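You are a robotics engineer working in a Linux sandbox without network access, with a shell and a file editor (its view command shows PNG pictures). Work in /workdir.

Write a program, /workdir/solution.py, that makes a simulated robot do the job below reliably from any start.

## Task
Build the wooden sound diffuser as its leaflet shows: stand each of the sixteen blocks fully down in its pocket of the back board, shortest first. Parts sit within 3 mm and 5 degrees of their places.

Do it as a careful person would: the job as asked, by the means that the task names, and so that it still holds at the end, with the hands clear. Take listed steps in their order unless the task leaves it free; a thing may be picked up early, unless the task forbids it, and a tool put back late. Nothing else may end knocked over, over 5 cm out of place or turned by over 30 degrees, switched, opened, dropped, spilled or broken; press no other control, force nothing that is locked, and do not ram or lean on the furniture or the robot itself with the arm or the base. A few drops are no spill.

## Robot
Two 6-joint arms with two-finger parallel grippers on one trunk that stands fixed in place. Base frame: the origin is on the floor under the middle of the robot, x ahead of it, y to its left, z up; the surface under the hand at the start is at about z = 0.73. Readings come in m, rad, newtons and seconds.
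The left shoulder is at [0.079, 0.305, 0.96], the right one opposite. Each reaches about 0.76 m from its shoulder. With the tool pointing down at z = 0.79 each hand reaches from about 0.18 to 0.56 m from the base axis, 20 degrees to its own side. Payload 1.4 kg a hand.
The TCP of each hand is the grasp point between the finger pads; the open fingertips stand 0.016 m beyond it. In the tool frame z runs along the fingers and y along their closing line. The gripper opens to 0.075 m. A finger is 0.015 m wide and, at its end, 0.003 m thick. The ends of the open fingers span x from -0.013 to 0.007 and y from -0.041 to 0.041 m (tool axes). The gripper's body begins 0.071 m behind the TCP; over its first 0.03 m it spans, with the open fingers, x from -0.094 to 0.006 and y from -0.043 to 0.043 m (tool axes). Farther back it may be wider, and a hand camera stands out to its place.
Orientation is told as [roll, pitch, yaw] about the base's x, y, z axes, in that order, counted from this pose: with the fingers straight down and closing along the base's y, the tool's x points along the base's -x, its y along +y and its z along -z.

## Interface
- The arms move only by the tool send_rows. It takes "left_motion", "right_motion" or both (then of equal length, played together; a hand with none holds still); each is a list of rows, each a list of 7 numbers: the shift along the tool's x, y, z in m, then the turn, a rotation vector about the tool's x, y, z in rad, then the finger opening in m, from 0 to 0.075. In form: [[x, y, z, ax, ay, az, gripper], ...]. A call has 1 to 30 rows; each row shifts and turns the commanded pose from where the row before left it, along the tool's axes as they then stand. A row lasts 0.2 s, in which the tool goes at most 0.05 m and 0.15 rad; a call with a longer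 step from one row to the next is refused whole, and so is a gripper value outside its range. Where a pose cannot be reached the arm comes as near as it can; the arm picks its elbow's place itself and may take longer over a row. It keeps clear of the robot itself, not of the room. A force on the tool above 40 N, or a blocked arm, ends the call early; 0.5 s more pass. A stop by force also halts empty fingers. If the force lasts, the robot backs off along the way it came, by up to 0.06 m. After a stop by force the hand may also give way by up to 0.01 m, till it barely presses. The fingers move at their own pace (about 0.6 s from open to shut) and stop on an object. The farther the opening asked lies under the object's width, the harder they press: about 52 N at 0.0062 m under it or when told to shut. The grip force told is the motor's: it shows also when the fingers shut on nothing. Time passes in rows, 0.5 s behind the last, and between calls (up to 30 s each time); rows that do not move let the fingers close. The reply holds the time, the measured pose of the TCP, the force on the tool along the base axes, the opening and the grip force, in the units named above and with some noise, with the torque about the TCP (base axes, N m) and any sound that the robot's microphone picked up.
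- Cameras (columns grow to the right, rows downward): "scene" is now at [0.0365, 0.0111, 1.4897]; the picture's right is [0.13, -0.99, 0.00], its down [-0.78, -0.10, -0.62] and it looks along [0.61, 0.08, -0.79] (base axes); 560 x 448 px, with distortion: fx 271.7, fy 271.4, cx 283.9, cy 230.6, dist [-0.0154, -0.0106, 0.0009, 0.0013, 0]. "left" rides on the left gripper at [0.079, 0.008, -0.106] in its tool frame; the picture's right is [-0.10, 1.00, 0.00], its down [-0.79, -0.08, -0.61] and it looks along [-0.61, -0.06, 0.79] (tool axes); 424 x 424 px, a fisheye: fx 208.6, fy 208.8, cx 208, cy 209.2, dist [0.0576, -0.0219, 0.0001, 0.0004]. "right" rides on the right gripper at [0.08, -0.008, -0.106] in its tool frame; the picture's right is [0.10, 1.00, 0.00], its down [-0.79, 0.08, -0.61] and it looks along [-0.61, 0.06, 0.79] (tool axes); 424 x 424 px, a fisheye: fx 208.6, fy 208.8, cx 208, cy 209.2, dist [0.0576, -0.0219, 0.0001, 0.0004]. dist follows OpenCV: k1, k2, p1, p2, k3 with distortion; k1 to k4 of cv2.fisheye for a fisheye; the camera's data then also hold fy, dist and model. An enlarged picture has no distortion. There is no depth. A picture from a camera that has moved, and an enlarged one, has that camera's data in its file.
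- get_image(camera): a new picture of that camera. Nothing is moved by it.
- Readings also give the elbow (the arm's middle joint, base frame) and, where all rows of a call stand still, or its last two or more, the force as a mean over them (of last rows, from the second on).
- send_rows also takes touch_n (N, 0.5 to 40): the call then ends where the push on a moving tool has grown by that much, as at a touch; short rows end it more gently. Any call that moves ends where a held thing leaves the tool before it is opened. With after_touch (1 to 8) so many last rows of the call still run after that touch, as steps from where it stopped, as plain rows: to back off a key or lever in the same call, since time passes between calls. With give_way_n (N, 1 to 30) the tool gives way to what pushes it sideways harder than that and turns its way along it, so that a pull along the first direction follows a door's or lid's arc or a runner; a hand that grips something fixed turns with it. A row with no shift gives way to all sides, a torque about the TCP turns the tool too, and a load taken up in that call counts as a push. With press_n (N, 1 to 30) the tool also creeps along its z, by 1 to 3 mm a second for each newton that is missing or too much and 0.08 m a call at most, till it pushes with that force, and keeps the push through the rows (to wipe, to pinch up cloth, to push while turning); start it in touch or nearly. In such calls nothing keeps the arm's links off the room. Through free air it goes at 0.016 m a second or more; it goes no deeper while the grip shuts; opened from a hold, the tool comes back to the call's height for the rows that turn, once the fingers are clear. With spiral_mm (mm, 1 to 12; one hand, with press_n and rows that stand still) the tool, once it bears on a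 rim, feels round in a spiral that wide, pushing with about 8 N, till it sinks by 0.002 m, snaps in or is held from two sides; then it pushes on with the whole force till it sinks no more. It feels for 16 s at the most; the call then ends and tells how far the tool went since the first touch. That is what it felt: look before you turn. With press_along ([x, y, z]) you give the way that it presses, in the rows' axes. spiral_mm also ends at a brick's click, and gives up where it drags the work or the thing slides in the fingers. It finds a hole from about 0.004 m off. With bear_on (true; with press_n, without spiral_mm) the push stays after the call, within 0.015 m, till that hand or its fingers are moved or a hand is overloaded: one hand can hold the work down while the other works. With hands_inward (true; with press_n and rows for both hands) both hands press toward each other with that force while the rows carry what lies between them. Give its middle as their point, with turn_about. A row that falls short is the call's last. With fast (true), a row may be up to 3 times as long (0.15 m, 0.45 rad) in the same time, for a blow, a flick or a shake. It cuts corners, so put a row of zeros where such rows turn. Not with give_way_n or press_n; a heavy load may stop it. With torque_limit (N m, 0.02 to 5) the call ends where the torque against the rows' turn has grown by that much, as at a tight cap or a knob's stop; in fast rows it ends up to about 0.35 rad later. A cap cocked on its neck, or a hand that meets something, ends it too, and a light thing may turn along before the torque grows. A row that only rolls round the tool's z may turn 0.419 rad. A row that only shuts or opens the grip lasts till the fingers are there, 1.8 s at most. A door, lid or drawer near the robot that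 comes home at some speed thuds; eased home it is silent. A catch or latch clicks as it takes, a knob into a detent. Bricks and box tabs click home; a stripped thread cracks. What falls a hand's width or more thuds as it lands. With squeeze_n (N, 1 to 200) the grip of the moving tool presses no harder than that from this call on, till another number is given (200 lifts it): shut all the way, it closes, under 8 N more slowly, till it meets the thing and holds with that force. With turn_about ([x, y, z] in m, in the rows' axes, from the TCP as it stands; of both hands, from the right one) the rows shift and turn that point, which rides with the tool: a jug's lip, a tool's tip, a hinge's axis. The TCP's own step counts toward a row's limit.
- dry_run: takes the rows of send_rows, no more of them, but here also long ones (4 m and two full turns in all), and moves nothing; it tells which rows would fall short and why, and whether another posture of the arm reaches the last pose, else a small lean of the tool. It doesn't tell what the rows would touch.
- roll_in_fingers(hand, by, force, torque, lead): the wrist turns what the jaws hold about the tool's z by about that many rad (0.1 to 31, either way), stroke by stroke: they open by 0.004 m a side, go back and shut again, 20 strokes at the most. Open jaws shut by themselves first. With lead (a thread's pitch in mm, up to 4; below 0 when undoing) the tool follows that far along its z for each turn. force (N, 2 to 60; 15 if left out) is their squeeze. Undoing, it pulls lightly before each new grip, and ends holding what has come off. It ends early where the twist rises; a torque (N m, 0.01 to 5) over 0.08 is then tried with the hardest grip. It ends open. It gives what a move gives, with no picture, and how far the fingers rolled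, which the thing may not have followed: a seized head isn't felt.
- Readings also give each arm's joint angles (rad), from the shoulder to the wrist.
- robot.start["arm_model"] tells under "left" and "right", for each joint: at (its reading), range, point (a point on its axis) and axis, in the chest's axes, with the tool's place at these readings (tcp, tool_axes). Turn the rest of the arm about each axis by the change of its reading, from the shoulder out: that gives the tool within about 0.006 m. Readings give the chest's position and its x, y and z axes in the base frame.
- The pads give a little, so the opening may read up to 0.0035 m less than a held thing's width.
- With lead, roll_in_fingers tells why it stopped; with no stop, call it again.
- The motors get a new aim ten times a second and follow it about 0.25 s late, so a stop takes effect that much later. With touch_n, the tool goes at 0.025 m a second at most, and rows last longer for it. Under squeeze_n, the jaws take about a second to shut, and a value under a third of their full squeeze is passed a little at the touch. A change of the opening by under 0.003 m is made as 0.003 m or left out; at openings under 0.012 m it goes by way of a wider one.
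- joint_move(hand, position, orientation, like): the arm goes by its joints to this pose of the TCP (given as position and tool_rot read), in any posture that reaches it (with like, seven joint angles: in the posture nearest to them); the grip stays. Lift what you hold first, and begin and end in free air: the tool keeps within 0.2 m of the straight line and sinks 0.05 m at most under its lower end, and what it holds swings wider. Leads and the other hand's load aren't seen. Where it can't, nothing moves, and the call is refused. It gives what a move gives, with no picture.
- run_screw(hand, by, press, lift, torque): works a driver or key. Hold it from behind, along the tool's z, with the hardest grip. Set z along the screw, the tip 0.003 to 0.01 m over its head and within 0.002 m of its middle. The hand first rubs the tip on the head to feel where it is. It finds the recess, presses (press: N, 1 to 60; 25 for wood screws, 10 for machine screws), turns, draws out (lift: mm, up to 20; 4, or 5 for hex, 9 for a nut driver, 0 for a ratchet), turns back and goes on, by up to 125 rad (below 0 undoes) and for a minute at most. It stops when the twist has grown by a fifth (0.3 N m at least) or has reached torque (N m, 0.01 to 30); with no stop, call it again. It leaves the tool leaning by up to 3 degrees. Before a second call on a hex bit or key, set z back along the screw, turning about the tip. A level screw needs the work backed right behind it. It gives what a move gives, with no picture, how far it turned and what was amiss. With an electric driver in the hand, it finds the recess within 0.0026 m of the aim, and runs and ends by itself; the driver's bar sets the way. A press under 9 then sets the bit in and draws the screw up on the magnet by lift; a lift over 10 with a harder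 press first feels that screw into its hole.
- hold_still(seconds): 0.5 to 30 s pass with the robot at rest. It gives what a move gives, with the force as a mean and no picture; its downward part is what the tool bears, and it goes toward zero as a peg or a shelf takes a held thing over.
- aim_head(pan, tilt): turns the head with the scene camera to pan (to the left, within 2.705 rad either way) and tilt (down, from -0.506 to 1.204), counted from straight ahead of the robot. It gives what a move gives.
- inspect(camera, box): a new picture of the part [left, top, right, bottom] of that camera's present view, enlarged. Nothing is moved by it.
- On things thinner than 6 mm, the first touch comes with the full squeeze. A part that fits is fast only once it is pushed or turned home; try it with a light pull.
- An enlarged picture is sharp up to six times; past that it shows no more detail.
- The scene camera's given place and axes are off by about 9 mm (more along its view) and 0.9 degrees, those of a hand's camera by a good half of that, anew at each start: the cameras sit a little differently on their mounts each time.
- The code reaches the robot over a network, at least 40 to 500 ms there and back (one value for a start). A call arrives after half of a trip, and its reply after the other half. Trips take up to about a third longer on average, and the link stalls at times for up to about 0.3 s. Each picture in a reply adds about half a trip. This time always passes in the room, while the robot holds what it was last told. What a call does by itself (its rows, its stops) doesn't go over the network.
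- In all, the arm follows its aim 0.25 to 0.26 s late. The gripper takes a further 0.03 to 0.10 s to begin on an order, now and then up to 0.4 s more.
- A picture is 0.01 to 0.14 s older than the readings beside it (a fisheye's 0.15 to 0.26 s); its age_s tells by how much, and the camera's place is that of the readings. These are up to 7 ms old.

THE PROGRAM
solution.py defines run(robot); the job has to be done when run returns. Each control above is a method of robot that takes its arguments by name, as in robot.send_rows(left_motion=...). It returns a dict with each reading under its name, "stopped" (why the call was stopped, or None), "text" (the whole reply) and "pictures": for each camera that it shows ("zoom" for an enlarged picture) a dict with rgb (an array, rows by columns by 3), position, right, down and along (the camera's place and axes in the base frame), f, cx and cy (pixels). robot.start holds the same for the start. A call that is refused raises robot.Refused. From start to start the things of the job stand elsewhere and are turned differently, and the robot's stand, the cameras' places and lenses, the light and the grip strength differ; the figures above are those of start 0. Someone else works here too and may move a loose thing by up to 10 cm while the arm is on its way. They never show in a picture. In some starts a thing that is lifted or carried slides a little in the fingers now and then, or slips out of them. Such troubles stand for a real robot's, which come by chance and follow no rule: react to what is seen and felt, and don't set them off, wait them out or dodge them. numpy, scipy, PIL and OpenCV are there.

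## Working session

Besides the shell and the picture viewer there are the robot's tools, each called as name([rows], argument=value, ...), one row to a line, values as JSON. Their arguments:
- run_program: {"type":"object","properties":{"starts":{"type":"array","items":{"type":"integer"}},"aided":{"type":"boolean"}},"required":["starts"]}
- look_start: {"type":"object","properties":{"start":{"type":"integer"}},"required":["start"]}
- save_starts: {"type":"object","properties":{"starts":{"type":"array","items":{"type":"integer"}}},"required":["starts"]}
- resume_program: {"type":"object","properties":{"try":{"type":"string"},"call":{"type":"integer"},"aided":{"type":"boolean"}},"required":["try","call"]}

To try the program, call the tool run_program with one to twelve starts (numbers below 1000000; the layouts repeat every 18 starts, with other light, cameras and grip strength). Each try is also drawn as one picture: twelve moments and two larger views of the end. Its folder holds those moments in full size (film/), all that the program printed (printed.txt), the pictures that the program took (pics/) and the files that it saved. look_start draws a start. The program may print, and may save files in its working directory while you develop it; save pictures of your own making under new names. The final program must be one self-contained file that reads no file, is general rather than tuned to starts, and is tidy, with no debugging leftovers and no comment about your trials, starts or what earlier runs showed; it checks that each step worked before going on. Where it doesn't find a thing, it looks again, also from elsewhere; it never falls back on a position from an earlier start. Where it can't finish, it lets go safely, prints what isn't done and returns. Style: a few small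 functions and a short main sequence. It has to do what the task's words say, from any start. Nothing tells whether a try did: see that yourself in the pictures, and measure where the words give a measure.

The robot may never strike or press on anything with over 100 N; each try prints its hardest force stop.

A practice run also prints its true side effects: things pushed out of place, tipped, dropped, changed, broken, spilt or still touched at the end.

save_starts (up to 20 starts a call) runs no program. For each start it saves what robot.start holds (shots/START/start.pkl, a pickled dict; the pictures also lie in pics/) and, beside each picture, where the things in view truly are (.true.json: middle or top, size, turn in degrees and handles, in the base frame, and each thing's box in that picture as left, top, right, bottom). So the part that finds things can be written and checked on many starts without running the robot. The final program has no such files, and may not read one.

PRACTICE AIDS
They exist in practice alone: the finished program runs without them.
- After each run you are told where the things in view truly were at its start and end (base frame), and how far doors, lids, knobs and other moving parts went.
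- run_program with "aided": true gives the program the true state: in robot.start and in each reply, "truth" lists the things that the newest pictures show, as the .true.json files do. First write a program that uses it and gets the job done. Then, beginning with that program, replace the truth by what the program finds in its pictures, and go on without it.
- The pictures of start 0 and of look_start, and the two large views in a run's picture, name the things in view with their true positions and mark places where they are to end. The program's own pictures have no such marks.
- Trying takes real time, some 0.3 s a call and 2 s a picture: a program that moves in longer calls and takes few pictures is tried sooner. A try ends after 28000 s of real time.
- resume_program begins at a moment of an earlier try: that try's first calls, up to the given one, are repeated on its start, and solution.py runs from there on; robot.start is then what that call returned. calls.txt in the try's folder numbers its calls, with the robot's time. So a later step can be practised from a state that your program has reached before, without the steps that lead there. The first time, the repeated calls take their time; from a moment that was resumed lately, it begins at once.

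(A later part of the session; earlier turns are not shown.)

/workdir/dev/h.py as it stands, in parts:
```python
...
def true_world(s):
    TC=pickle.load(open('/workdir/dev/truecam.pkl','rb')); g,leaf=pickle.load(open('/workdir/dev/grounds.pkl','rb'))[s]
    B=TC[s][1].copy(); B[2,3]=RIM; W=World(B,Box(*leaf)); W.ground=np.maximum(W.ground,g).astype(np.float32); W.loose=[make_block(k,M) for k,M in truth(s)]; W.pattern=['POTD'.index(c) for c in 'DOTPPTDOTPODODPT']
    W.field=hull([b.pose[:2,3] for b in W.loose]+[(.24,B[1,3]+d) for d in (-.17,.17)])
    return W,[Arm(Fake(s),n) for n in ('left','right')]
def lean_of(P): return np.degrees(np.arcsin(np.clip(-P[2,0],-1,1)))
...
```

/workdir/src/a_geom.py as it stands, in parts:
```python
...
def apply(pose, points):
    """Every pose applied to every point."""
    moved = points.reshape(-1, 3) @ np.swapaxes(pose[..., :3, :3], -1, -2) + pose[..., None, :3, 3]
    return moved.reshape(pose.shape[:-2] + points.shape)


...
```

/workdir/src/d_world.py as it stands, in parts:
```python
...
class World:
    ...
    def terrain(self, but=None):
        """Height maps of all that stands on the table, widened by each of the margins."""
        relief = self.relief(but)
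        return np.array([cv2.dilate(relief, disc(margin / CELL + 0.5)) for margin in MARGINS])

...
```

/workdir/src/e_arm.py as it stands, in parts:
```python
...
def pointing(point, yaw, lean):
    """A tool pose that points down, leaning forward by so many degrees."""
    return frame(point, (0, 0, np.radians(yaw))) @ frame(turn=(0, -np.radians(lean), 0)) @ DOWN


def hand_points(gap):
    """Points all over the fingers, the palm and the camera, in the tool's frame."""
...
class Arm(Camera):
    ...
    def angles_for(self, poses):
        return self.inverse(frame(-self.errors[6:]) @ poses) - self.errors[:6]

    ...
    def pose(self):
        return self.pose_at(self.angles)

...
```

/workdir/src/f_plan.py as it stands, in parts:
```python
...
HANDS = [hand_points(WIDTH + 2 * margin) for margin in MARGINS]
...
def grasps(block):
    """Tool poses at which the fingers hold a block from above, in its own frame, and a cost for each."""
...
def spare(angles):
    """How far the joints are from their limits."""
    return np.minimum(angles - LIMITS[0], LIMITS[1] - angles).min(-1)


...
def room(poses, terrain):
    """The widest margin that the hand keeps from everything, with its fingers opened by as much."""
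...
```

```bash
cd /workdir/dev && cat > c5.py <<'E'
from h import *
H=hand_points(0.05)
data=[(24,-35,.170),(24,-20,.180),(24,-10,.180),(24,0,.190),(0,-35,.150),(0,-20,.155),(0,-10,.160),(0,0,.190),(45,-35,.185),(45,-20,.195),(90,0,.22),(-90,0,.22)]
for h,l,x in data:
    P=apply(pointing((x+.005,-.228,.77),h,l),H)
    print(h,l,x,[round(P[(P[:,2]>z)&(P[:,2]<top),0].min(),3) if ((P[:,2]>z)&(P[:,2]<top)).any() else None for z,top in ((.7,.86),(.8,.86),(.81,.86),(.82,.86),(.83,.86),(.82,.88),(.82,.9))])
W,arms=true_world(4); b=[b for b in W.loose if b.kind==1 and b.pose[0,3]<.2][0]
Hs,c=grasps(b); P=b.pose@Hs; a=arms[1]; ang=a.angles_for(P); ok=spare(ang)>.04
for p,cc,an in zip(P[ok],c[ok],ang[ok]):
    Q=apply(p,HANDS[2]); hd=np.degrees(np.arctan2(p[1,1],p[0,1]))-90
    print('head %.0f lean %.0f'%(hd,lean_of(p)),p[:3,3],[round(Q[(Q[:,2]>z)&(Q[:,2]<.86),0].min(),3) for z in (.7,.8,.82)],room(p[None],W.terrain(b)),round(spare(an),2))
E
python c5.py; grep -o "^[0-9]* p[0-9]* [0-9-]* [0-9-]* .\{0,260\}" ../runs/019*/dbg.txt | head -12
```

```text
24 -35 0.17 [np.float64(0.15), np.float64(0.168), np.float64(0.173), np.float64(0.177), np.float64(0.181), np.float64(0.177), np.float64(0.177)]
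24 -20 0.18 [np.float64(0.162), np.float64(0.17), np.float64(0.17), np.float64(0.171), np.float64(0.176), np.float64(0.171), np.float64(0.147)]
24 -10 0.18 [np.float64(0.163), np.float64(0.163), np.float64(0.163), np.float64(0.163), np.float64(0.164), np.float64(0.163), np.float64(0.097)]
24 0 0.19 [np.float64(0.163), np.float64(0.163), np.float64(0.163), np.float64(0.163), np.float64(0.163), np.float64(0.088), np.float64(0.088)]
0 -35 0.15 [np.float64(0.14), np.float64(0.168), np.float64(0.179), np.float64(0.183), np.float64(0.189), np.float64(0.183), np.float64(0.179)]
0 -20 0.155 [np.float64(0.147), np.float64(0.165), np.float64(0.168), np.float64(0.171), np.float64(0.177), np.float64(0.171), np.float64(0.13)]
0 -10 0.16 [np.float64(0.155), np.float64(0.164), np.float64(0.165), np.float64(0.167), np.float64(0.168), np.float64(0.167), np.float64(0.08)]
0 0 0.19 [np.float64(0.187), np.float64(0.187), np.float64(0.187), np.float64(0.187), np.float64(0.187), np.float64(0.089), np.float64(0.089)]
45 -35 0.185 [np.float64(0.159), np.float64(0.164), np.float64(0.166), np.float64(0.168), np.float64(0.171), np.float64(0.168), np.float64(0.168)]
45 -20 0.195 [np.float64(0.166), np.float64(0.166), np.float64(0.166), np.float64(0.166), np.float64(0.169), np.float64(0.166), np.float64(0.162)]
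90 0 0.22 [np.float64(0.164), np.float64(0.164), np.float64(0.164), np.float64(0.164), np.float64(0.164), np.float64(0.164), np.float64(0.164)]
-90 0 0.22 [np.float64(0.164), np.float64(0.164), np.float64(0.164), np.float64(0.164), np.float64(0.164), np.float64(0.164), np.float64(0.164)]
head 24 lean -50 [ 0.188 -0.226  0.782] [np.float64(0.16), np.float64(0.181), np.float64(0.196)] [0.] 0.37
head 24 lean -50 [ 0.188 -0.226  0.782] [np.float64(0.16), np.float64(0.181), np.float64(0.196)] [0.] 0.37
head 24 lean -50 [ 0.188 -0.226  0.782] [np.float64(0.16), np.float64(0.181), np.float64(0.196)] [0.] 0.37
head 24 lean -50 [ 0.188 -0.226  0.772] [np.float64(0.16), np.float64(0.188), np.float64(0.207)] [0.] 0.39
head 24 lean -50 [ 0.188 -0.226  0.772] [np.float64(0.16), np.float64(0.188), np.float64(0.207)] [0.] 0.39
head 24 lean -50 [ 0.188 -0.226  0.772] [np.float64(0.16), np.float64(0.188), np.float64(0.207)] [0.] 0.39
head 24 lean -45 [ 0.187 -0.226  0.783] [np.float64(0.16), np.float64(0.179), np.float64(0.192)] [0.] 0.44
head 24 lean -45 [ 0.187 -0.226  0.783] [np.float64(0.16), np.float64(0.179), np.float64(0.192)] [0.] 0.44
head 24 lean -45 [ 0.187 -0.226  0.783] [np.float64(0.16), np.float64(0.179), np.float64(0.192)] [0.] 0.44
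head 24 lean -45 [ 0.187 -0.226  0.773] [np.float64(0.16), np.float64(0.185), np.float64(0.197)] [0.] 0.47
head 24 lean -45 [ 0.187 -0.226  0.773] [np.float64(0.16), np.float64(0.185), np.float64(0.197)] [0.] 0.47
head 24 lean -45 [ 0.187 -0.226  0.773] [np.float64(0.16), np.float64(0.185), np.float64(0.197)] [0.] 0.47
head 24 lean -40 [ 0.187 -0.226  0.783] [np.float64(0.16), np.float64(0.177), np.float64(0.184)] [0.] 0.52
head 24 lean -40 [ 0.187 -0.226  0.783] [np.float64(0.16), np.float64(0.177), np.float64(0.184)] [0.] 0.52
head 24 lean -40 [ 0.187 -0.226  0.783] [np.float64(0.16), np.float64(0.177), np.float64(0.184)] [0.] 0.52
head 24 lean -40 [ 0.187 -0.226  0.773] [np.float64(0.16), np.float64(0.181), np.float64(0.193)] [0.] 0.55
head 24 lean -40 [ 0.187 -0.226  0.773] [np.float64(0.16), np.float64(0.181), np.float64(0.193)] [0.] 0.55
head 24 lean -40 [ 0.187 -0.226  0.773] [np.float64(0.16), np.float64(0.181), np.float64(0.193)] [0.] 0.55
head 24 lean -35 [ 0.186 -0.226  0.784] [np.float64(0.16), np.float64(0.175), np.float64(0.18)] [0.] 0.59
head 24 lean -35 [ 0.186 -0.226  0.784] [np.float64(0.16), np.float64(0.175), np.float64(0.18)] [0.] 0.59
head 24 lean -35 [ 0.186 -0.226  0.784] [np.float64(0.16), np.float64(0.175), np.float64(0.18)] [0.] 0.59
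head 24 lean -35 [ 0.186 -0.226  0.774] [np.float64(0.16), np.float64(0.178), np.float64(0.184)] [0.] 0.63
head 24 lean -35 [ 0.186 -0.226  0.774] [np.float64(0.16), np.float64(0.178), np.float64(0.184)] [0.] 0.63
head 24 lean -35 [ 0.186 -0.226  0.774] [np.float64(0.16), np.float64(0.178), np.float64(0.184)] [0.] 0.63
head 24 lean -25 [ 0.185 -0.227  0.784] [np.float64(0.161), np.float64(0.171), np.float64(0.173)] [0.] 0.75
head 24 lean -25 [ 0.185 -0.227  0.784] [np.float64(0.161), np.float64(0.171), np.float64(0.173)] [0.] 0.75
head 24 lean -25 [ 0.185 -0.227  0.784] [np.float64(0.161), np.float64(0.171), np.float64(0.173)] [0.] 0.75
head 24 lean -25 [ 0.185 -0.227  0.774] [np.float64(0.161), np.float64(0.172), np.float64(0.175)] [0.] 0.75
head 24 lean -25 [ 0.185 -0.227  0.774] [np.float64(0.161), np.float64(0.172), np.float64(0.175)] [0.] 0.75
head 24 lean -25 [ 0.185 -0.227  0.774] [np.float64(0.161), np.float64(0.172), np.float64(0.175)] [0.] 0.75
head 24 lean -15 [ 0.184 -0.227  0.784] [np.float64(0.162), np.float64(0.165), np.float64(0.165)] [0.] 0.6
head 24 lean -15 [ 0.184 -0.227  0.784] [np.float64(0.162), np.float64(0.165), np.float64(0.165)] [0.] 0.6
head 24 lean -15 [ 0.184 -0.227  0.784] [np.float64(0.162), np.float64(0.165), np.float64(0.165)] [0.] 0.6
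head 24 lean -15 [ 0.184 -0.227  0.774] [np.float64(0.162), np.float64(0.165), np.float64(0.166)] [0.] 0.59
head 24 lean -15 [ 0.184 -0.227  0.774] [np.float64(0.162), np.float64(0.165), np.float64(0.166)] [0.] 0.59
head 24 lean -15 [ 0.184 -0.227  0.774] [np.float64(0.162), np.float64(0.165), np.float64(0.166)] [0.] 0.59
head 24 lean -5 [ 0.183 -0.228  0.783] [np.float64(0.156), np.float64(0.156), np.float64(0.156)] [0.012] 0.45
head 24 lean -5 [ 0.183 -0.228  0.783] [np.float64(0.156), np.float64(0.156), np.float64(0.156)] [0.012] 0.45
head 24 lean -5 [ 0.183 -0.228  0.783] [np.float64(0.156), np.float64(0.156), np.float64(0.156)] [0.012] 0.45
head 24 lean -5 [ 0.183 -0.228  0.773] [np.float64(0.156), np.float64(0.156), np.float64(0.156)] [0.] 0.43
head 24 lean -5 [ 0.183 -0.228  0.773] [np.float64(0.156), np.float64(0.156), np.float64(0.156)] [0.] 0.43
head 24 lean -5 [ 0.183 -0.228  0.773] [np.float64(0.156), np.float64(0.156), np.float64(0.156)] [0.] 0.43
head 24 lean 3 [ 0.182 -0.228  0.782] [np.float64(0.146), np.float64(0.146), np.float64(0.146)] [0.016] 0.32
head 24 lean 3 [ 0.182 -0.228  0.782] [np.float64(0.146), np.float64(0.146), np.float64(0.146)] [0.016] 0.32
head 24 lean 3 [ 0.182 -0.228  0.782] [np.float64(0.146), np.float64(0.146), np.float64(0.146)] [0.016] 0.32
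head 24 lean 3 [ 0.182 -0.228  0.772] [np.float64(0.146), np.float64(0.146), np.float64(0.146)] [0.016] 0.31
head 24 lean 3 [ 0.182 -0.228  0.772] [np.float64(0.146), np.float64(0.146), np.float64(0.146)] [0.016] 0.31
head 24 lean 3 [ 0.182 -0.228  0.772] [np.float64(0.146), np.float64(0.146), np.float64(0.146)] [0.016] 0.31
head 24 lean 10 [ 0.181 -0.229  0.783] [np.float64(0.138), np.float64(0.138), np.float64(0.138)] [0.016] 0.21
head 24 lean 10 [ 0.181 -0.229  0.783] [np.float64(0.138), np.float64(0.138), np.float64(0.138)] [0.016] 0.21
head 24 lean 10 [ 0.181 -0.229  0.783] [np.float64(0.138), np.float64(0.138), np.float64(0.138)] [0.016] 0.21
head 24 lean 10 [ 0.181 -0.229  0.773] [np.float64(0.138), np.float64(0.138), np.float64(0.138)] [0.016] 0.2
head 24 lean 10 [ 0.181 -0.229  0.773] [np.float64(0.138), np.float64(0.138), np.float64(0.138)] [0.016] 0.2
head 24 lean 10 [ 0.181 -0.229  0.773] [np.float64(0.138), np.float64(0.138), np.float64(0.138)] [0.016] 0.2
head 24 lean 15 [ 0.18  -0.229  0.784] [np.float64(0.132), np.float64(0.132), np.float64(0.132)] [0.016] 0.14
head 24 lean 15 [ 0.18  -0.229  0.784] [np.float64(0.132), np.float64(0.132), np.float64(0.132)] [0.016] 0.14
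head 24 lean 15 [ 0.18  -0.229  0.784] [np.float64(0.132), np.float64(0.132), np.float64(0.132)] [0.016] 0.14
head 24 lean 15 [ 0.18  -0.229  0.774] [np.float64(0.051), np.float64(0.051), np.float64(0.051)] [0.016] 0.12
head 24 lean 15 [ 0.18  -0.229  0.774] [np.float64(0.051), np.float64(0.051), np.float64(0.051)] [0.016] 0.12
head 24 lean 15 [ 0.18  -0.229  0.774] [np.float64(0.051), np.float64(0.051), np.float64(0.051)] [0.016] 0.12
head 24 lean 20 [ 0.18  -0.229  0.784] [np.float64(0.045), np.float64(0.045), np.float64(0.045)] [0.016] 0.06
head 24 lean 20 [ 0.18  -0.229  0.784] [np.float64(0.045), np.float64(0.045), np.float64(0.045)] [0.016] 0.06
head 24 lean 20 [ 0.18  -0.229  0.784] [np.float64(0.045), np.float64(0.045), np.float64(0.045)] [0.016] 0.06
head -66 lean -50 [ 0.184 -0.234  0.782] [np.float64(0.145), np.float64(0.145), np.float64(0.145)] [0.] 0.62
head -66 lean -50 [ 0.184 -0.234  0.782] [np.float64(0.145), np.float64(0.145), np.float64(0.145)] [0.] 0.62
head -66 lean -50 [ 0.184 -0.234  0.782] [np.float64(0.145), np.float64(0.145), np.float64(0.145)] [0.] 0.62
head -66 lean -50 [ 0.184 -0.234  0.772] [np.float64(0.145), np.float64(0.145), np.float64(0.148)] [0.] 0.63
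head -66 lean -50 [ 0.184 -0.234  0.772] [np.float64(0.145), np.float64(0.145), np.float64(0.148)] [0.] 0.63
head -66 lean -50 [ 0.184 -0.234  0.772] [np.float64(0.145), np.float64(0.145), np.float64(0.148)] [0.] 0.63
head -66 lean -45 [ 0.184 -0.233  0.783] [np.float64(0.143), np.float64(0.143), np.float64(0.143)] [0.] 0.56
head -66 lean -45 [ 0.184 -0.233  0.783] [np.float64(0.143), np.float64(0.143), np.float64(0.143)] [0.] 0.56
head -66 lean -45 [ 0.184 -0.233  0.783] [np.float64(0.143), np.float64(0.143), np.float64(0.143)] [0.] 0.56
head -66 lean -45 [ 0.184 -0.233  0.773] [np.float64(0.143), np.float64(0.143), np.float64(0.144)] [0.] 0.56
head -66 lean -45 [ 0.184 -0.233  0.773] [np.float64(0.143), np.float64(0.143), np.float64(0.144)] [0.] 0.56
head -66 lean -45 [ 0.184 -0.233  0.773] [np.float64(0.143), np.float64(0.143), np.float64(0.144)] [0.] 0.56
head -66 lean -40 [ 0.184 -0.233  0.783] [np.float64(0.141), np.float64(0.141), np.float64(0.141)] [0.] 0.5
head -66 lean -40 [ 0.184 -0.233  0.783] [np.float64(0.141), np.float64(0.141), np.float64(0.141)] [0.] 0.5
head -66 lean -40 [ 0.184 -0.233  0.783] [np.float64(0.141), np.float64(0.141), np.float64(0.141)] [0.] 0.5
head -66 lean -40 [ 0.184 -0.233  0.773] [np.float64(0.141), np.float64(0.141), np.float64(0.142)] [0.] 0.5
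head -66 lean -40 [ 0.184 -0.233  0.773] [np.float64(0.141), np.float64(0.141), np.float64(0.142)] [0.] 0.5
head -66 lean -40 [ 0.184 -0.233  0.773] [np.float64(0.141), np.float64(0.141), np.float64(0.142)] [0.] 0.5
head -66 lean -35 [ 0.184 -0.232  0.784] [np.float64(0.139), np.float64(0.139), np.float64(0.139)] [0.] 0.44
head -66 lean -35 [ 0.184 -0.232  0.784] [np.float64(0.139), np.float64(0.139), np.float64(0.139)] [0.] 0.44
head -66 lean -35 [ 0.184 -0.232  0.784] [np.float64(0.139), np.float64(0.139), np.float64(0.139)] [0.] 0.44
head -66 lean -35 [ 0.184 -0.232  0.774] [np.float64(0.139), np.float64(0.139), np.float64(0.139)] [0.] 0.45
head -66 lean -35 [ 0.184 -0.232  0.774] [np.float64(0.139), np.float64(0.139), np.float64(0.139)] [0.] 0.45
head -66 lean -35 [ 0.184 -0.232  0.774] [np.float64(0.139), np.float64(0.139), np.float64(0.139)] [0.] 0.45
head -66 lean -25 [ 0.183 -0.231  0.784] [np.float64(0.136), np.float64(0.136), np.float64(0.136)] [0.] 0.35
head -66 lean -25 [ 0.183 -0.231  0.784] [np.float64(0.136), np.float64(0.136), np.float64(0.136)] [0.] 0.35
head -66 lean -25 [ 0.183 -0.231  0.784] [np.float64(0.136), np.float64(0.136), np.float64(0.136)] [0.] 0.35
head -66 lean -25 [ 0.183 -0.231  0.774] [np.float64(0.136), np.float64(0.136), np.float64(0.136)] [0.] 0.34
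head -66 lean -25 [ 0.183 -0.231  0.774] [np.float64(0.136), np.float64(0.136), np.float64(0.136)] [0.] 0.34
head -66 lean -25 [ 0.183 -0.231  0.774] [np.float64(0.136), np.float64(0.136), np.float64(0.136)] [0.] 0.34
head -66 lean -15 [ 0.183 -0.23   0.784] [np.float64(0.131), np.float64(0.131), np.float64(0.131)] [0.] 0.27
head -66 lean -15 [ 0.183 -0.23   0.784] [np.float64(0.131), np.float64(0.131), np.float64(0.131)] [0.] 0.27
head -66 lean -15 [ 0.183 -0.23   0.784] [np.float64(0.131), np.float64(0.131), np.float64(0.131)] [0.] 0.27
head -66 lean -15 [ 0.183 -0.23   0.774] [np.float64(0.131), np.float64(0.131), np.float64(0.131)] [0.] 0.26
head -66 lean -15 [ 0.183 -0.23   0.774] [np.float64(0.131), np.float64(0.131), np.float64(0.131)] [0.] 0.26
head -66 lean -15 [ 0.183 -0.23   0.774] [np.float64(0.131), np.float64(0.131), np.float64(0.131)] [0.] 0.26
head -66 lean -5 [ 0.182 -0.229  0.783] [np.float64(0.125), np.float64(0.125), np.float64(0.125)] [0.008] 0.22
head -66 lean -5 [ 0.182 -0.229  0.783] [np.float64(0.125), np.float64(0.125), np.float64(0.125)] [0.008] 0.22
head -66 lean -5 [ 0.182 -0.229  0.783] [np.float64(0.125), np.float64(0.125), np.float64(0.125)] [0.008] 0.22
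head -66 lean -5 [ 0.182 -0.229  0.773] [np.float64(0.125), np.float64(0.125), np.float64(0.125)] [0.004] 0.21
head -66 lean -5 [ 0.182 -0.229  0.773] [np.float64(0.125), np.float64(0.125), np.float64(0.125)] [0.004] 0.21
head -66 lean -5 [ 0.182 -0.229  0.773] [np.float64(0.125), np.float64(0.125), np.float64(0.125)] [0.004] 0.21
head -66 lean 3 [ 0.182 -0.228  0.782] [np.float64(0.121), np.float64(0.121), np.float64(0.121)] [0.008] 0.21
head -66 lean 3 [ 0.182 -0.228  0.782] [np.float64(0.121), np.float64(0.121), np.float64(0.121)] [0.008] 0.21
head -66 lean 3 [ 0.182 -0.228  0.782] [np.float64(0.121), np.float64(0.121), np.float64(0.121)] [0.008] 0.21
head -66 lean 3 [ 0.182 -0.228  0.772] [np.float64(0.121), np.float64(0.121), np.float64(0.121)] [0.006] 0.19
head -66 lean 3 [ 0.182 -0.228  0.772] [np.float64(0.121), np.float64(0.121), np.float64(0.121)] [0.006] 0.19
head -66 lean 3 [ 0.182 -0.228  0.772] [np.float64(0.121), np.float64(0.121), np.float64(0.121)] [0.006] 0.19
head -66 lean 10 [ 0.181 -0.227  0.783] [np.float64(0.117), np.float64(0.117), np.float64(0.117)] [0.006] 0.21
head -66 lean 10 [ 0.181 -0.227  0.783] [np.float64(0.117), np.float64(0.117), np.float64(0.117)] [0.006] 0.21
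head -66 lean 10 [ 0.181 -0.227  0.783] [np.float64(0.117), np.float64(0.117), np.float64(0.117)] [0.006] 0.21
head -66 lean 10 [ 0.181 -0.227  0.773] [np.float64(0.117), np.float64(0.117), np.float64(0.117)] [0.006] 0.19
head -66 lean 10 [ 0.181 -0.227  0.773] [np.float64(0.117), np.float64(0.117), np.float64(0.117)] [0.006] 0.19
head -66 lean 10 [ 0.181 -0.227  0.773] [np.float64(0.117), np.float64(0.117), np.float64(0.117)] [0.006] 0.19
head -66 lean 15 [ 0.181 -0.226  0.784] [np.float64(0.114), np.float64(0.114), np.float64(0.114)] [0.008] 0.23
head -66 lean 15 [ 0.181 -0.226  0.784] [np.float64(0.114), np.float64(0.114), np.float64(0.114)] [0.008] 0.23
head -66 lean 15 [ 0.181 -0.226  0.784] [np.float64(0.114), np.float64(0.114), np.float64(0.114)] [0.008] 0.23
head -66 lean 15 [ 0.181 -0.226  0.774] [np.float64(0.106), np.float64(0.106), np.float64(0.106)] [0.006] 0.21
head -66 lean 15 [ 0.181 -0.226  0.774] [np.float64(0.106), np.float64(0.106), np.float64(0.106)] [0.006] 0.21
head -66 lean 15 [ 0.181 -0.226  0.774] [np.float64(0.106), np.float64(0.106), np.float64(0.106)] [0.006] 0.21
head -66 lean 20 [ 0.181 -0.226  0.784] [np.float64(0.103), np.float64(0.103), np.float64(0.103)] [0.008] 0.22
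head -66 lean 20 [ 0.181 -0.226  0.784] [np.float64(0.103), np.float64(0.103), np.float64(0.103)] [0.008] 0.22
head -66 lean 20 [ 0.181 -0.226  0.784] [np.float64(0.103), np.float64(0.103), np.float64(0.103)] [0.008] 0.22
head -66 lean 20 [ 0.181 -0.226  0.774] [np.float64(0.103), np.float64(0.103), np.float64(0.103)] [0.006] 0.22
head -66 lean 20 [ 0.181 -0.226  0.774] [np.float64(0.103), np.float64(0.103), np.float64(0.103)] [0.006] 0.22
head -66 lean 20 [ 0.181 -0.226  0.774] [np.float64(0.103), np.float64(0.103), np.float64(0.103)] [0.006] 0.22
head -66 lean 25 [ 0.181 -0.225  0.784] [np.float64(0.101), np.float64(0.101), np.float64(0.101)] [0.006] 0.11
head -66 lean 25 [ 0.181 -0.225  0.784] [np.float64(0.101), np.float64(0.101), np.float64(0.101)] [0.006] 0.11
head -66 lean 25 [ 0.181 -0.225  0.784] [np.float64(0.101), np.float64(0.101), np.float64(0.101)] [0.006] 0.11
head -66 lean 25 [ 0.181 -0.225  0.774] [np.float64(0.095), np.float64(0.095), np.float64(0.095)] [0.006] 0.11
head -66 lean 25 [ 0.181 -0.225  0.774] [np.float64(0.095), np.float64(0.095), np.float64(0.095)] [0.006] 0.11
head -66 lean 25 [ 0.181 -0.225  0.774] [np.float64(0.095), np.float64(0.095), np.float64(0.095)] [0.006] 0.11
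head -246 lean -50 [ 0.18  -0.222  0.782] [np.float64(0.076), np.float64(0.09), np.float64(0.095)] [0.008] 0.38
head -246 lean -50 [ 0.18  -0.222  0.782] [np.float64(0.076), np.float64(0.09), np.float64(0.095)] [0.008] 0.38
head -246 lean -50 [ 0.18  -0.222  0.782] [np.float64(0.076), np.float64(0.09), np.float64(0.095)] [0.008] 0.38
head -246 lean -50 [ 0.18  -0.222  0.772] [np.float64(0.076), np.float64(0.09), np.float64(0.101)] [0.] 0.38
head -246 lean -50 [ 0.18  -0.222  0.772] [np.float64(0.076), np.float64(0.09), np.float64(0.101)] [0.] 0.38
head -246 lean -50 [ 0.18  -0.222  0.772] [np.float64(0.076), np.float64(0.09), np.float64(0.101)] [0.] 0.38
head -246 lean -45 [ 0.18  -0.223  0.783] [np.float64(0.075), np.float64(0.085), np.float64(0.091)] [0.008] 0.4
head -246 lean -45 [ 0.18  -0.223  0.783] [np.float64(0.075), np.float64(0.085), np.float64(0.091)] [0.008] 0.4
head -246 lean -45 [ 0.18  -0.223  0.783] [np.float64(0.075), np.float64(0.085), np.float64(0.091)] [0.008] 0.4
head -246 lean -45 [ 0.18  -0.223  0.773] [np.float64(0.075), np.float64(0.091), np.float64(0.097)] [0.008] 0.4
head -246 lean -45 [ 0.18  -0.223  0.773] [np.float64(0.075), np.float64(0.091), np.float64(0.097)] [0.008] 0.4
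head -246 lean -45 [ 0.18  -0.223  0.773] [np.float64(0.075), np.float64(0.091), np.float64(0.097)] [0.008] 0.4
head -246 lean -40 [ 0.18  -0.223  0.783] [np.float64(0.075), np.float64(0.08), np.float64(0.093)] [0.008] 0.43
head -246 lean -40 [ 0.18  -0.223  0.783] [np.float64(0.075), np.float64(0.08), np.float64(0.093)] [0.008] 0.43
head -246 lean -40 [ 0.18  -0.223  0.783] [np.float64(0.075), np.float64(0.08), np.float64(0.093)] [0.008] 0.43
head -246 lean -40 [ 0.18  -0.223  0.773] [np.float64(0.075), np.float64(0.087), np.float64(0.093)] [0.008] 0.43
head -246 lean -40 [ 0.18  -0.223  0.773] [np.float64(0.075), np.float64(0.087), np.float64(0.093)] [0.008] 0.43
head -246 lean -40 [ 0.18  -0.223  0.773] [np.float64(0.075), np.float64(0.087), np.float64(0.093)] [0.008] 0.43
head -246 lean -35 [ 0.18  -0.224  0.784] [np.float64(0.075), np.float64(0.081), np.float64(0.088)] [0.008] 0.46
head -246 lean -35 [ 0.18  -0.224  0.784] [np.float64(0.075), np.float64(0.081), np.float64(0.088)] [0.008] 0.46
head -246 lean -35 [ 0.18  -0.224  0.784] [np.float64(0.075), np.float64(0.081), np.float64(0.088)] [0.008] 0.46
head -246 lean -35 [ 0.18  -0.224  0.774] [np.float64(0.075), np.float64(0.081), np.float64(0.088)] [0.008] 0.46
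head -246 lean -35 [ 0.18  -0.224  0.774] [np.float64(0.075), np.float64(0.081), np.float64(0.088)] [0.008] 0.46
head -246 lean -35 [ 0.18  -0.224  0.774] [np.float64(0.075), np.float64(0.081), np.float64(0.088)] [0.008] 0.46
head -246 lean -25 [ 0.181 -0.225  0.784] [np.float64(0.076), np.float64(0.076), np.float64(0.085)] [0.008] 0.44
head -246 lean -25 [ 0.181 -0.225  0.784] [np.float64(0.076), np.float64(0.076), np.float64(0.085)] [0.008] 0.44
head -246 lean -25 [ 0.181 -0.225  0.784] [np.float64(0.076), np.float64(0.076), np.float64(0.085)] [0.008] 0.44
head -246 lean -25 [ 0.181 -0.225  0.774] [np.float64(0.076), np.float64(0.085), np.float64(0.085)] [0.006] 0.44
head -246 lean -25 [ 0.181 -0.225  0.774] [np.float64(0.076), np.float64(0.085), np.float64(0.085)] [0.006] 0.44
head -246 lean -25 [ 0.181 -0.225  0.774] [np.float64(0.076), np.float64(0.085), np.float64(0.085)] [0.006] 0.44
head -246 lean -15 [ 0.181 -0.226  0.784] [np.float64(0.079), np.float64(0.079), np.float64(0.079)] [0.008] 0.35
head -246 lean -15 [ 0.181 -0.226  0.784] [np.float64(0.079), np.float64(0.079), np.float64(0.079)] [0.008] 0.35
head -246 lean -15 [ 0.181 -0.226  0.784] [np.float64(0.079), np.float64(0.079), np.float64(0.079)] [0.008] 0.35
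head -246 lean -15 [ 0.181 -0.226  0.774] [np.float64(0.079), np.float64(0.079), np.float64(0.089)] [0.006] 0.34
head -246 lean -15 [ 0.181 -0.226  0.774] [np.float64(0.079), np.float64(0.079), np.float64(0.089)] [0.006] 0.34
head -246 lean -15 [ 0.181 -0.226  0.774] [np.float64(0.079), np.float64(0.079), np.float64(0.089)] [0.006] 0.34
head -246 lean -5 [ 0.182 -0.227  0.783] [np.float64(0.083), np.float64(0.083), np.float64(0.083)] [0.008] 0.27
head -246 lean -5 [ 0.182 -0.227  0.783] [np.float64(0.083), np.float64(0.083), np.float64(0.083)] [0.008] 0.27
head -246 lean -5 [ 0.182 -0.227  0.783] [np.float64(0.083), np.float64(0.083), np.float64(0.083)] [0.008] 0.27
head -246 lean -5 [ 0.182 -0.227  0.773] [np.float64(0.083), np.float64(0.083), np.float64(0.083)] [0.004] 0.26
head -246 lean -5 [ 0.182 -0.227  0.773] [np.float64(0.083), np.float64(0.083), np.float64(0.083)] [0.004] 0.26
head -246 lean -5 [ 0.182 -0.227  0.773] [np.float64(0.083), np.float64(0.083), np.float64(0.083)] [0.004] 0.26
head -246 lean 3 [ 0.182 -0.228  0.782] [np.float64(0.088), np.float64(0.088), np.float64(0.088)] [0.006] 0.23
head -246 lean 3 [ 0.182 -0.228  0.782] [np.float64(0.088), np.float64(0.088), np.float64(0.088)] [0.006] 0.23
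head -246 lean 3 [ 0.182 -0.228  0.782] [np.float64(0.088), np.float64(0.088), np.float64(0.088)] [0.006] 0.23
head -246 lean 3 [ 0.182 -0.228  0.772] [np.float64(0.088), np.float64(0.088), np.float64(0.088)] [0.004] 0.21
head -246 lean 3 [ 0.182 -0.228  0.772] [np.float64(0.088), np.float64(0.088), np.float64(0.088)] [0.004] 0.21
head -246 lean 3 [ 0.182 -0.228  0.772] [np.float64(0.088), np.float64(0.088), np.float64(0.088)] [0.004] 0.21
head -246 lean 10 [ 0.183 -0.229  0.783] [np.float64(0.095), np.float64(0.095), np.float64(0.095)] [0.008] 0.21
head -246 lean 10 [ 0.183 -0.229  0.783] [np.float64(0.095), np.float64(0.095), np.float64(0.095)] [0.008] 0.21
head -246 lean 10 [ 0.183 -0.229  0.783] [np.float64(0.095), np.float64(0.095), np.float64(0.095)] [0.008] 0.21
head -246 lean 10 [ 0.183 -0.229  0.773] [np.float64(0.092), np.float64(0.092), np.float64(0.092)] [0.006] 0.19
head -246 lean 10 [ 0.183 -0.229  0.773] [np.float64(0.092), np.float64(0.092), np.float64(0.092)] [0.006] 0.19
head -246 lean 10 [ 0.183 -0.229  0.773] [np.float64(0.092), np.float64(0.092), np.float64(0.092)] [0.006] 0.19
head -246 lean 15 [ 0.183 -0.23   0.784] [np.float64(0.101), np.float64(0.101), np.float64(0.101)] [0.008] 0.21
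head -246 lean 15 [ 0.183 -0.23   0.784] [np.float64(0.101), np.float64(0.101), np.float64(0.101)] [0.008] 0.21
head -246 lean 15 [ 0.183 -0.23   0.784] [np.float64(0.101), np.float64(0.101), np.float64(0.101)] [0.008] 0.21
head -246 lean 15 [ 0.183 -0.23   0.774] [np.float64(0.098), np.float64(0.098), np.float64(0.098)] [0.006] 0.19
head -246 lean 15 [ 0.183 -0.23   0.774] [np.float64(0.098), np.float64(0.098), np.float64(0.098)] [0.006] 0.19
head -246 lean 15 [ 0.183 -0.23   0.774] [np.float64(0.098), np.float64(0.098), np.float64(0.098)] [0.006] 0.19
head -246 lean 20 [ 0.183 -0.23   0.784] [np.float64(0.109), np.float64(0.109), np.float64(0.109)] [0.008] 0.21
head -246 lean 20 [ 0.183 -0.23   0.784] [np.float64(0.109), np.float64(0.109), np.float64(0.109)] [0.008] 0.21
head -246 lean 20 [ 0.183 -0.23   0.784] [np.float64(0.109), np.float64(0.109), np.float64(0.109)] [0.008] 0.21
head -246 lean 20 [ 0.183 -0.23   0.774] [np.float64(0.104), np.float64(0.104), np.float64(0.104)] [0.006] 0.2
head -246 lean 20 [ 0.183 -0.23   0.774] [np.float64(0.104), np.float64(0.104), np.float64(0.104)] [0.006] 0.2
head -246 lean 20 [ 0.183 -0.23   0.774] [np.float64(0.104), np.float64(0.104), np.float64(0.104)] [0.006] 0.2
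head -246 lean 25 [ 0.183 -0.231  0.784] [np.float64(0.111), np.float64(0.111), np.float64(0.111)] [0.008] 0.23
head -246 lean 25 [ 0.183 -0.231  0.784] [np.float64(0.111), np.float64(0.111), np.float64(0.111)] [0.008] 0.23
head -246 lean 25 [ 0.183 -0.231  0.784] [np.float64(0.111), np.float64(0.111), np.float64(0.111)] [0.008] 0.23
head -246 lean 25 [ 0.183 -0.231  0.774] [np.float64(0.107), np.float64(0.107), np.float64(0.107)] [0.006] 0.21
head -246 lean 25 [ 0.183 -0.231  0.774] [np.float64(0.107), np.float64(0.107), np.float64(0.107)] [0.006] 0.21
head -246 lean 25 [ 0.183 -0.231  0.774] [np.float64(0.107), np.float64(0.107), np.float64(0.107)] [0.006] 0.21
head -246 lean 30 [ 0.184 -0.232  0.784] [np.float64(0.114), np.float64(0.114), np.float64(0.114)] [0.008] 0.22
head -246 lean 30 [ 0.184 -0.232  0.784] [np.float64(0.114), np.float64(0.114), np.float64(0.114)] [0.008] 0.22
head -246 lean 30 [ 0.184 -0.232  0.784] [np.float64(0.114), np.float64(0.114), np.float64(0.114)] [0.008] 0.22
head -246 lean 30 [ 0.184 -0.232  0.774] [np.float64(0.114), np.float64(0.114), np.float64(0.114)] [0.006] 0.22
head -246 lean 30 [ 0.184 -0.232  0.774] [np.float64(0.114), np.float64(0.114), np.float64(0.114)] [0.006] 0.22
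head -246 lean 30 [ 0.184 -0.232  0.774] [np.float64(0.114), np.float64(0.114), np.float64(0.114)] [0.006] 0.22
head -246 lean 35 [ 0.184 -0.232  0.784] [np.float64(0.124), np.float64(0.124), np.float64(0.124)] [0.] 0.09
head -246 lean 35 [ 0.184 -0.232  0.784] [np.float64(0.124), np.float64(0.124), np.float64(0.124)] [0.] 0.09
head -246 lean 35 [ 0.184 -0.232  0.784] [np.float64(0.124), np.float64(0.124), np.float64(0.124)] [0.] 0.09
head -246 lean 35 [ 0.184 -0.232  0.774] [np.float64(0.117), np.float64(0.117), np.float64(0.117)] [0.] 0.09
head -246 lean 35 [ 0.184 -0.232  0.774] [np.float64(0.117), np.float64(0.117), np.float64(0.117)] [0.] 0.09
head -246 lean 35 [ 0.184 -0.232  0.774] [np.float64(0.117), np.float64(0.117), np.float64(0.117)] [0.] 0.09
3 p0 24 -35 [0.5, 0.66, 0.72] right hand would fall short: row 16, 17, 18, 19, 20, 21, 22 (row 16: the arm would meet the robot's body; short by 0.005 m and 0.0 rad; no clear posture reaches the last pose from here)
3 p0 24 -20 [0.77, 0.65, 0.5] right hand would fall short: row 14, 15, 16, 17, 18, 19, 20, 21, 22 (row 14: the arm would meet the robot's body; short by 0.003 m and 0.0 rad; no clear posture reaches the last pose from here)
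3 p0 24 -10 [0.73, 0.5, 0.36] right hand would fall short: row 14, 15, 16, 17, 18, 19, 20, 21, 22 (row 14: the arm would meet the robot's body; short by 0.007 m and 0.0 rad; no clear posture reaches the last pose from here)
3 p0 24 0 [0.56, 0.34, 0.21] right hand would fall short: row 12, 13, 14, 15, 16, 17, 18, 19, 20, 21, 22 (row 12: the arm would meet the robot's body; short by 0.006 m and 0.0 rad; no clear posture reaches the last pose from here)
3 p0 24 15 [0.31, 0.11, 0.01] right hand would fall short: row 1, 2, 3, 4, 5, 6, 7, 8, 9, 10, 11, 12, 13, 14, 15, 16, 17, 18, 19, 20, 21, 22 (row 1: the arm would meet the robot's body; short by 0.01 m and 0.017 rad; no clear posture reaches the last pose from here)
3 p0 24 35 [-0.03, -0.19, -0.2] right hand would fall short: row 1, 2, 3, 4, 5, 6, 7, 8, 9, 10, 11, 12, 13, 14, 15, 16, 17, 18, 19, 20, 21, 22 (row 1: the arm would meet the robot's body; short by 0.038 m and 0.14 rad; no clear posture reaches the last pose from here)
3 p0 -66 -35 [0.66, 0.42, 0.28] right hand would fall short: row 9, 10, 11, 12, 13, 14, 15, 16, 17, 18, 19, 20, 21, 22 (row 9: the arm would meet the robot's body; short by 0.005 m and 0.0 rad; no clear posture reaches the last pose from here)
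3 p0 -66 -20 [0.53, 0.28, 0.13] right hand would fall short: row 8, 9, 10, 11, 12, 13, 14, 15, 16, 17, 18, 19, 20, 21, 22 (row 8: the arm would meet the robot's body; short by 0.006 m and 0.0 rad; no clear posture reaches the last pose from here)
3 p0 -66 -10 [0.46, 0.22, 0.07] right hand would fall short: row 7, 8, 9, 10, 11, 12, 13, 14, 15, 16, 17, 18, 19, 20, 21, 22 (row 7: the arm would meet the robot's body; short by 0.005 m and 0.0 rad; no clear posture reaches the last pose from here)
3 p0 -66 0 [0.41, 0.18, 0.04] right hand would fall short: row 6, 7, 8, 9, 10, 11, 12, 13, 14, 15, 16, 17, 18, 19, 20, 21, 22 (row 6: the arm would meet the robot's body; short by 0.003 m and 0.0 rad; no clear posture reaches the last pose from here)
3 p0 -66 15 [0.39, 0.19, 0.09] right hand would fall short: row 5, 6, 7, 8, 9, 10, 11, 12, 13, 14, 15, 16, 17, 18, 19, 20, 21, 22 (row 5: the arm would meet the robot's body; short by 0.007 m and 0.0 rad; no clear posture reaches the last pose from here)
3 p0 -66 35 [0.16, -0.11, -0.36] right hand would fall short: row 2, 3, 4, 5, 6, 7, 8, 9, 10, 11, 12, 13, 14, 15, 16, 17, 18, 19, 20, 21, 22 (row 2: the arm would meet the robot's body; short by 0.006 m and 0.0 rad; no clear posture reaches the last pose from here)
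```

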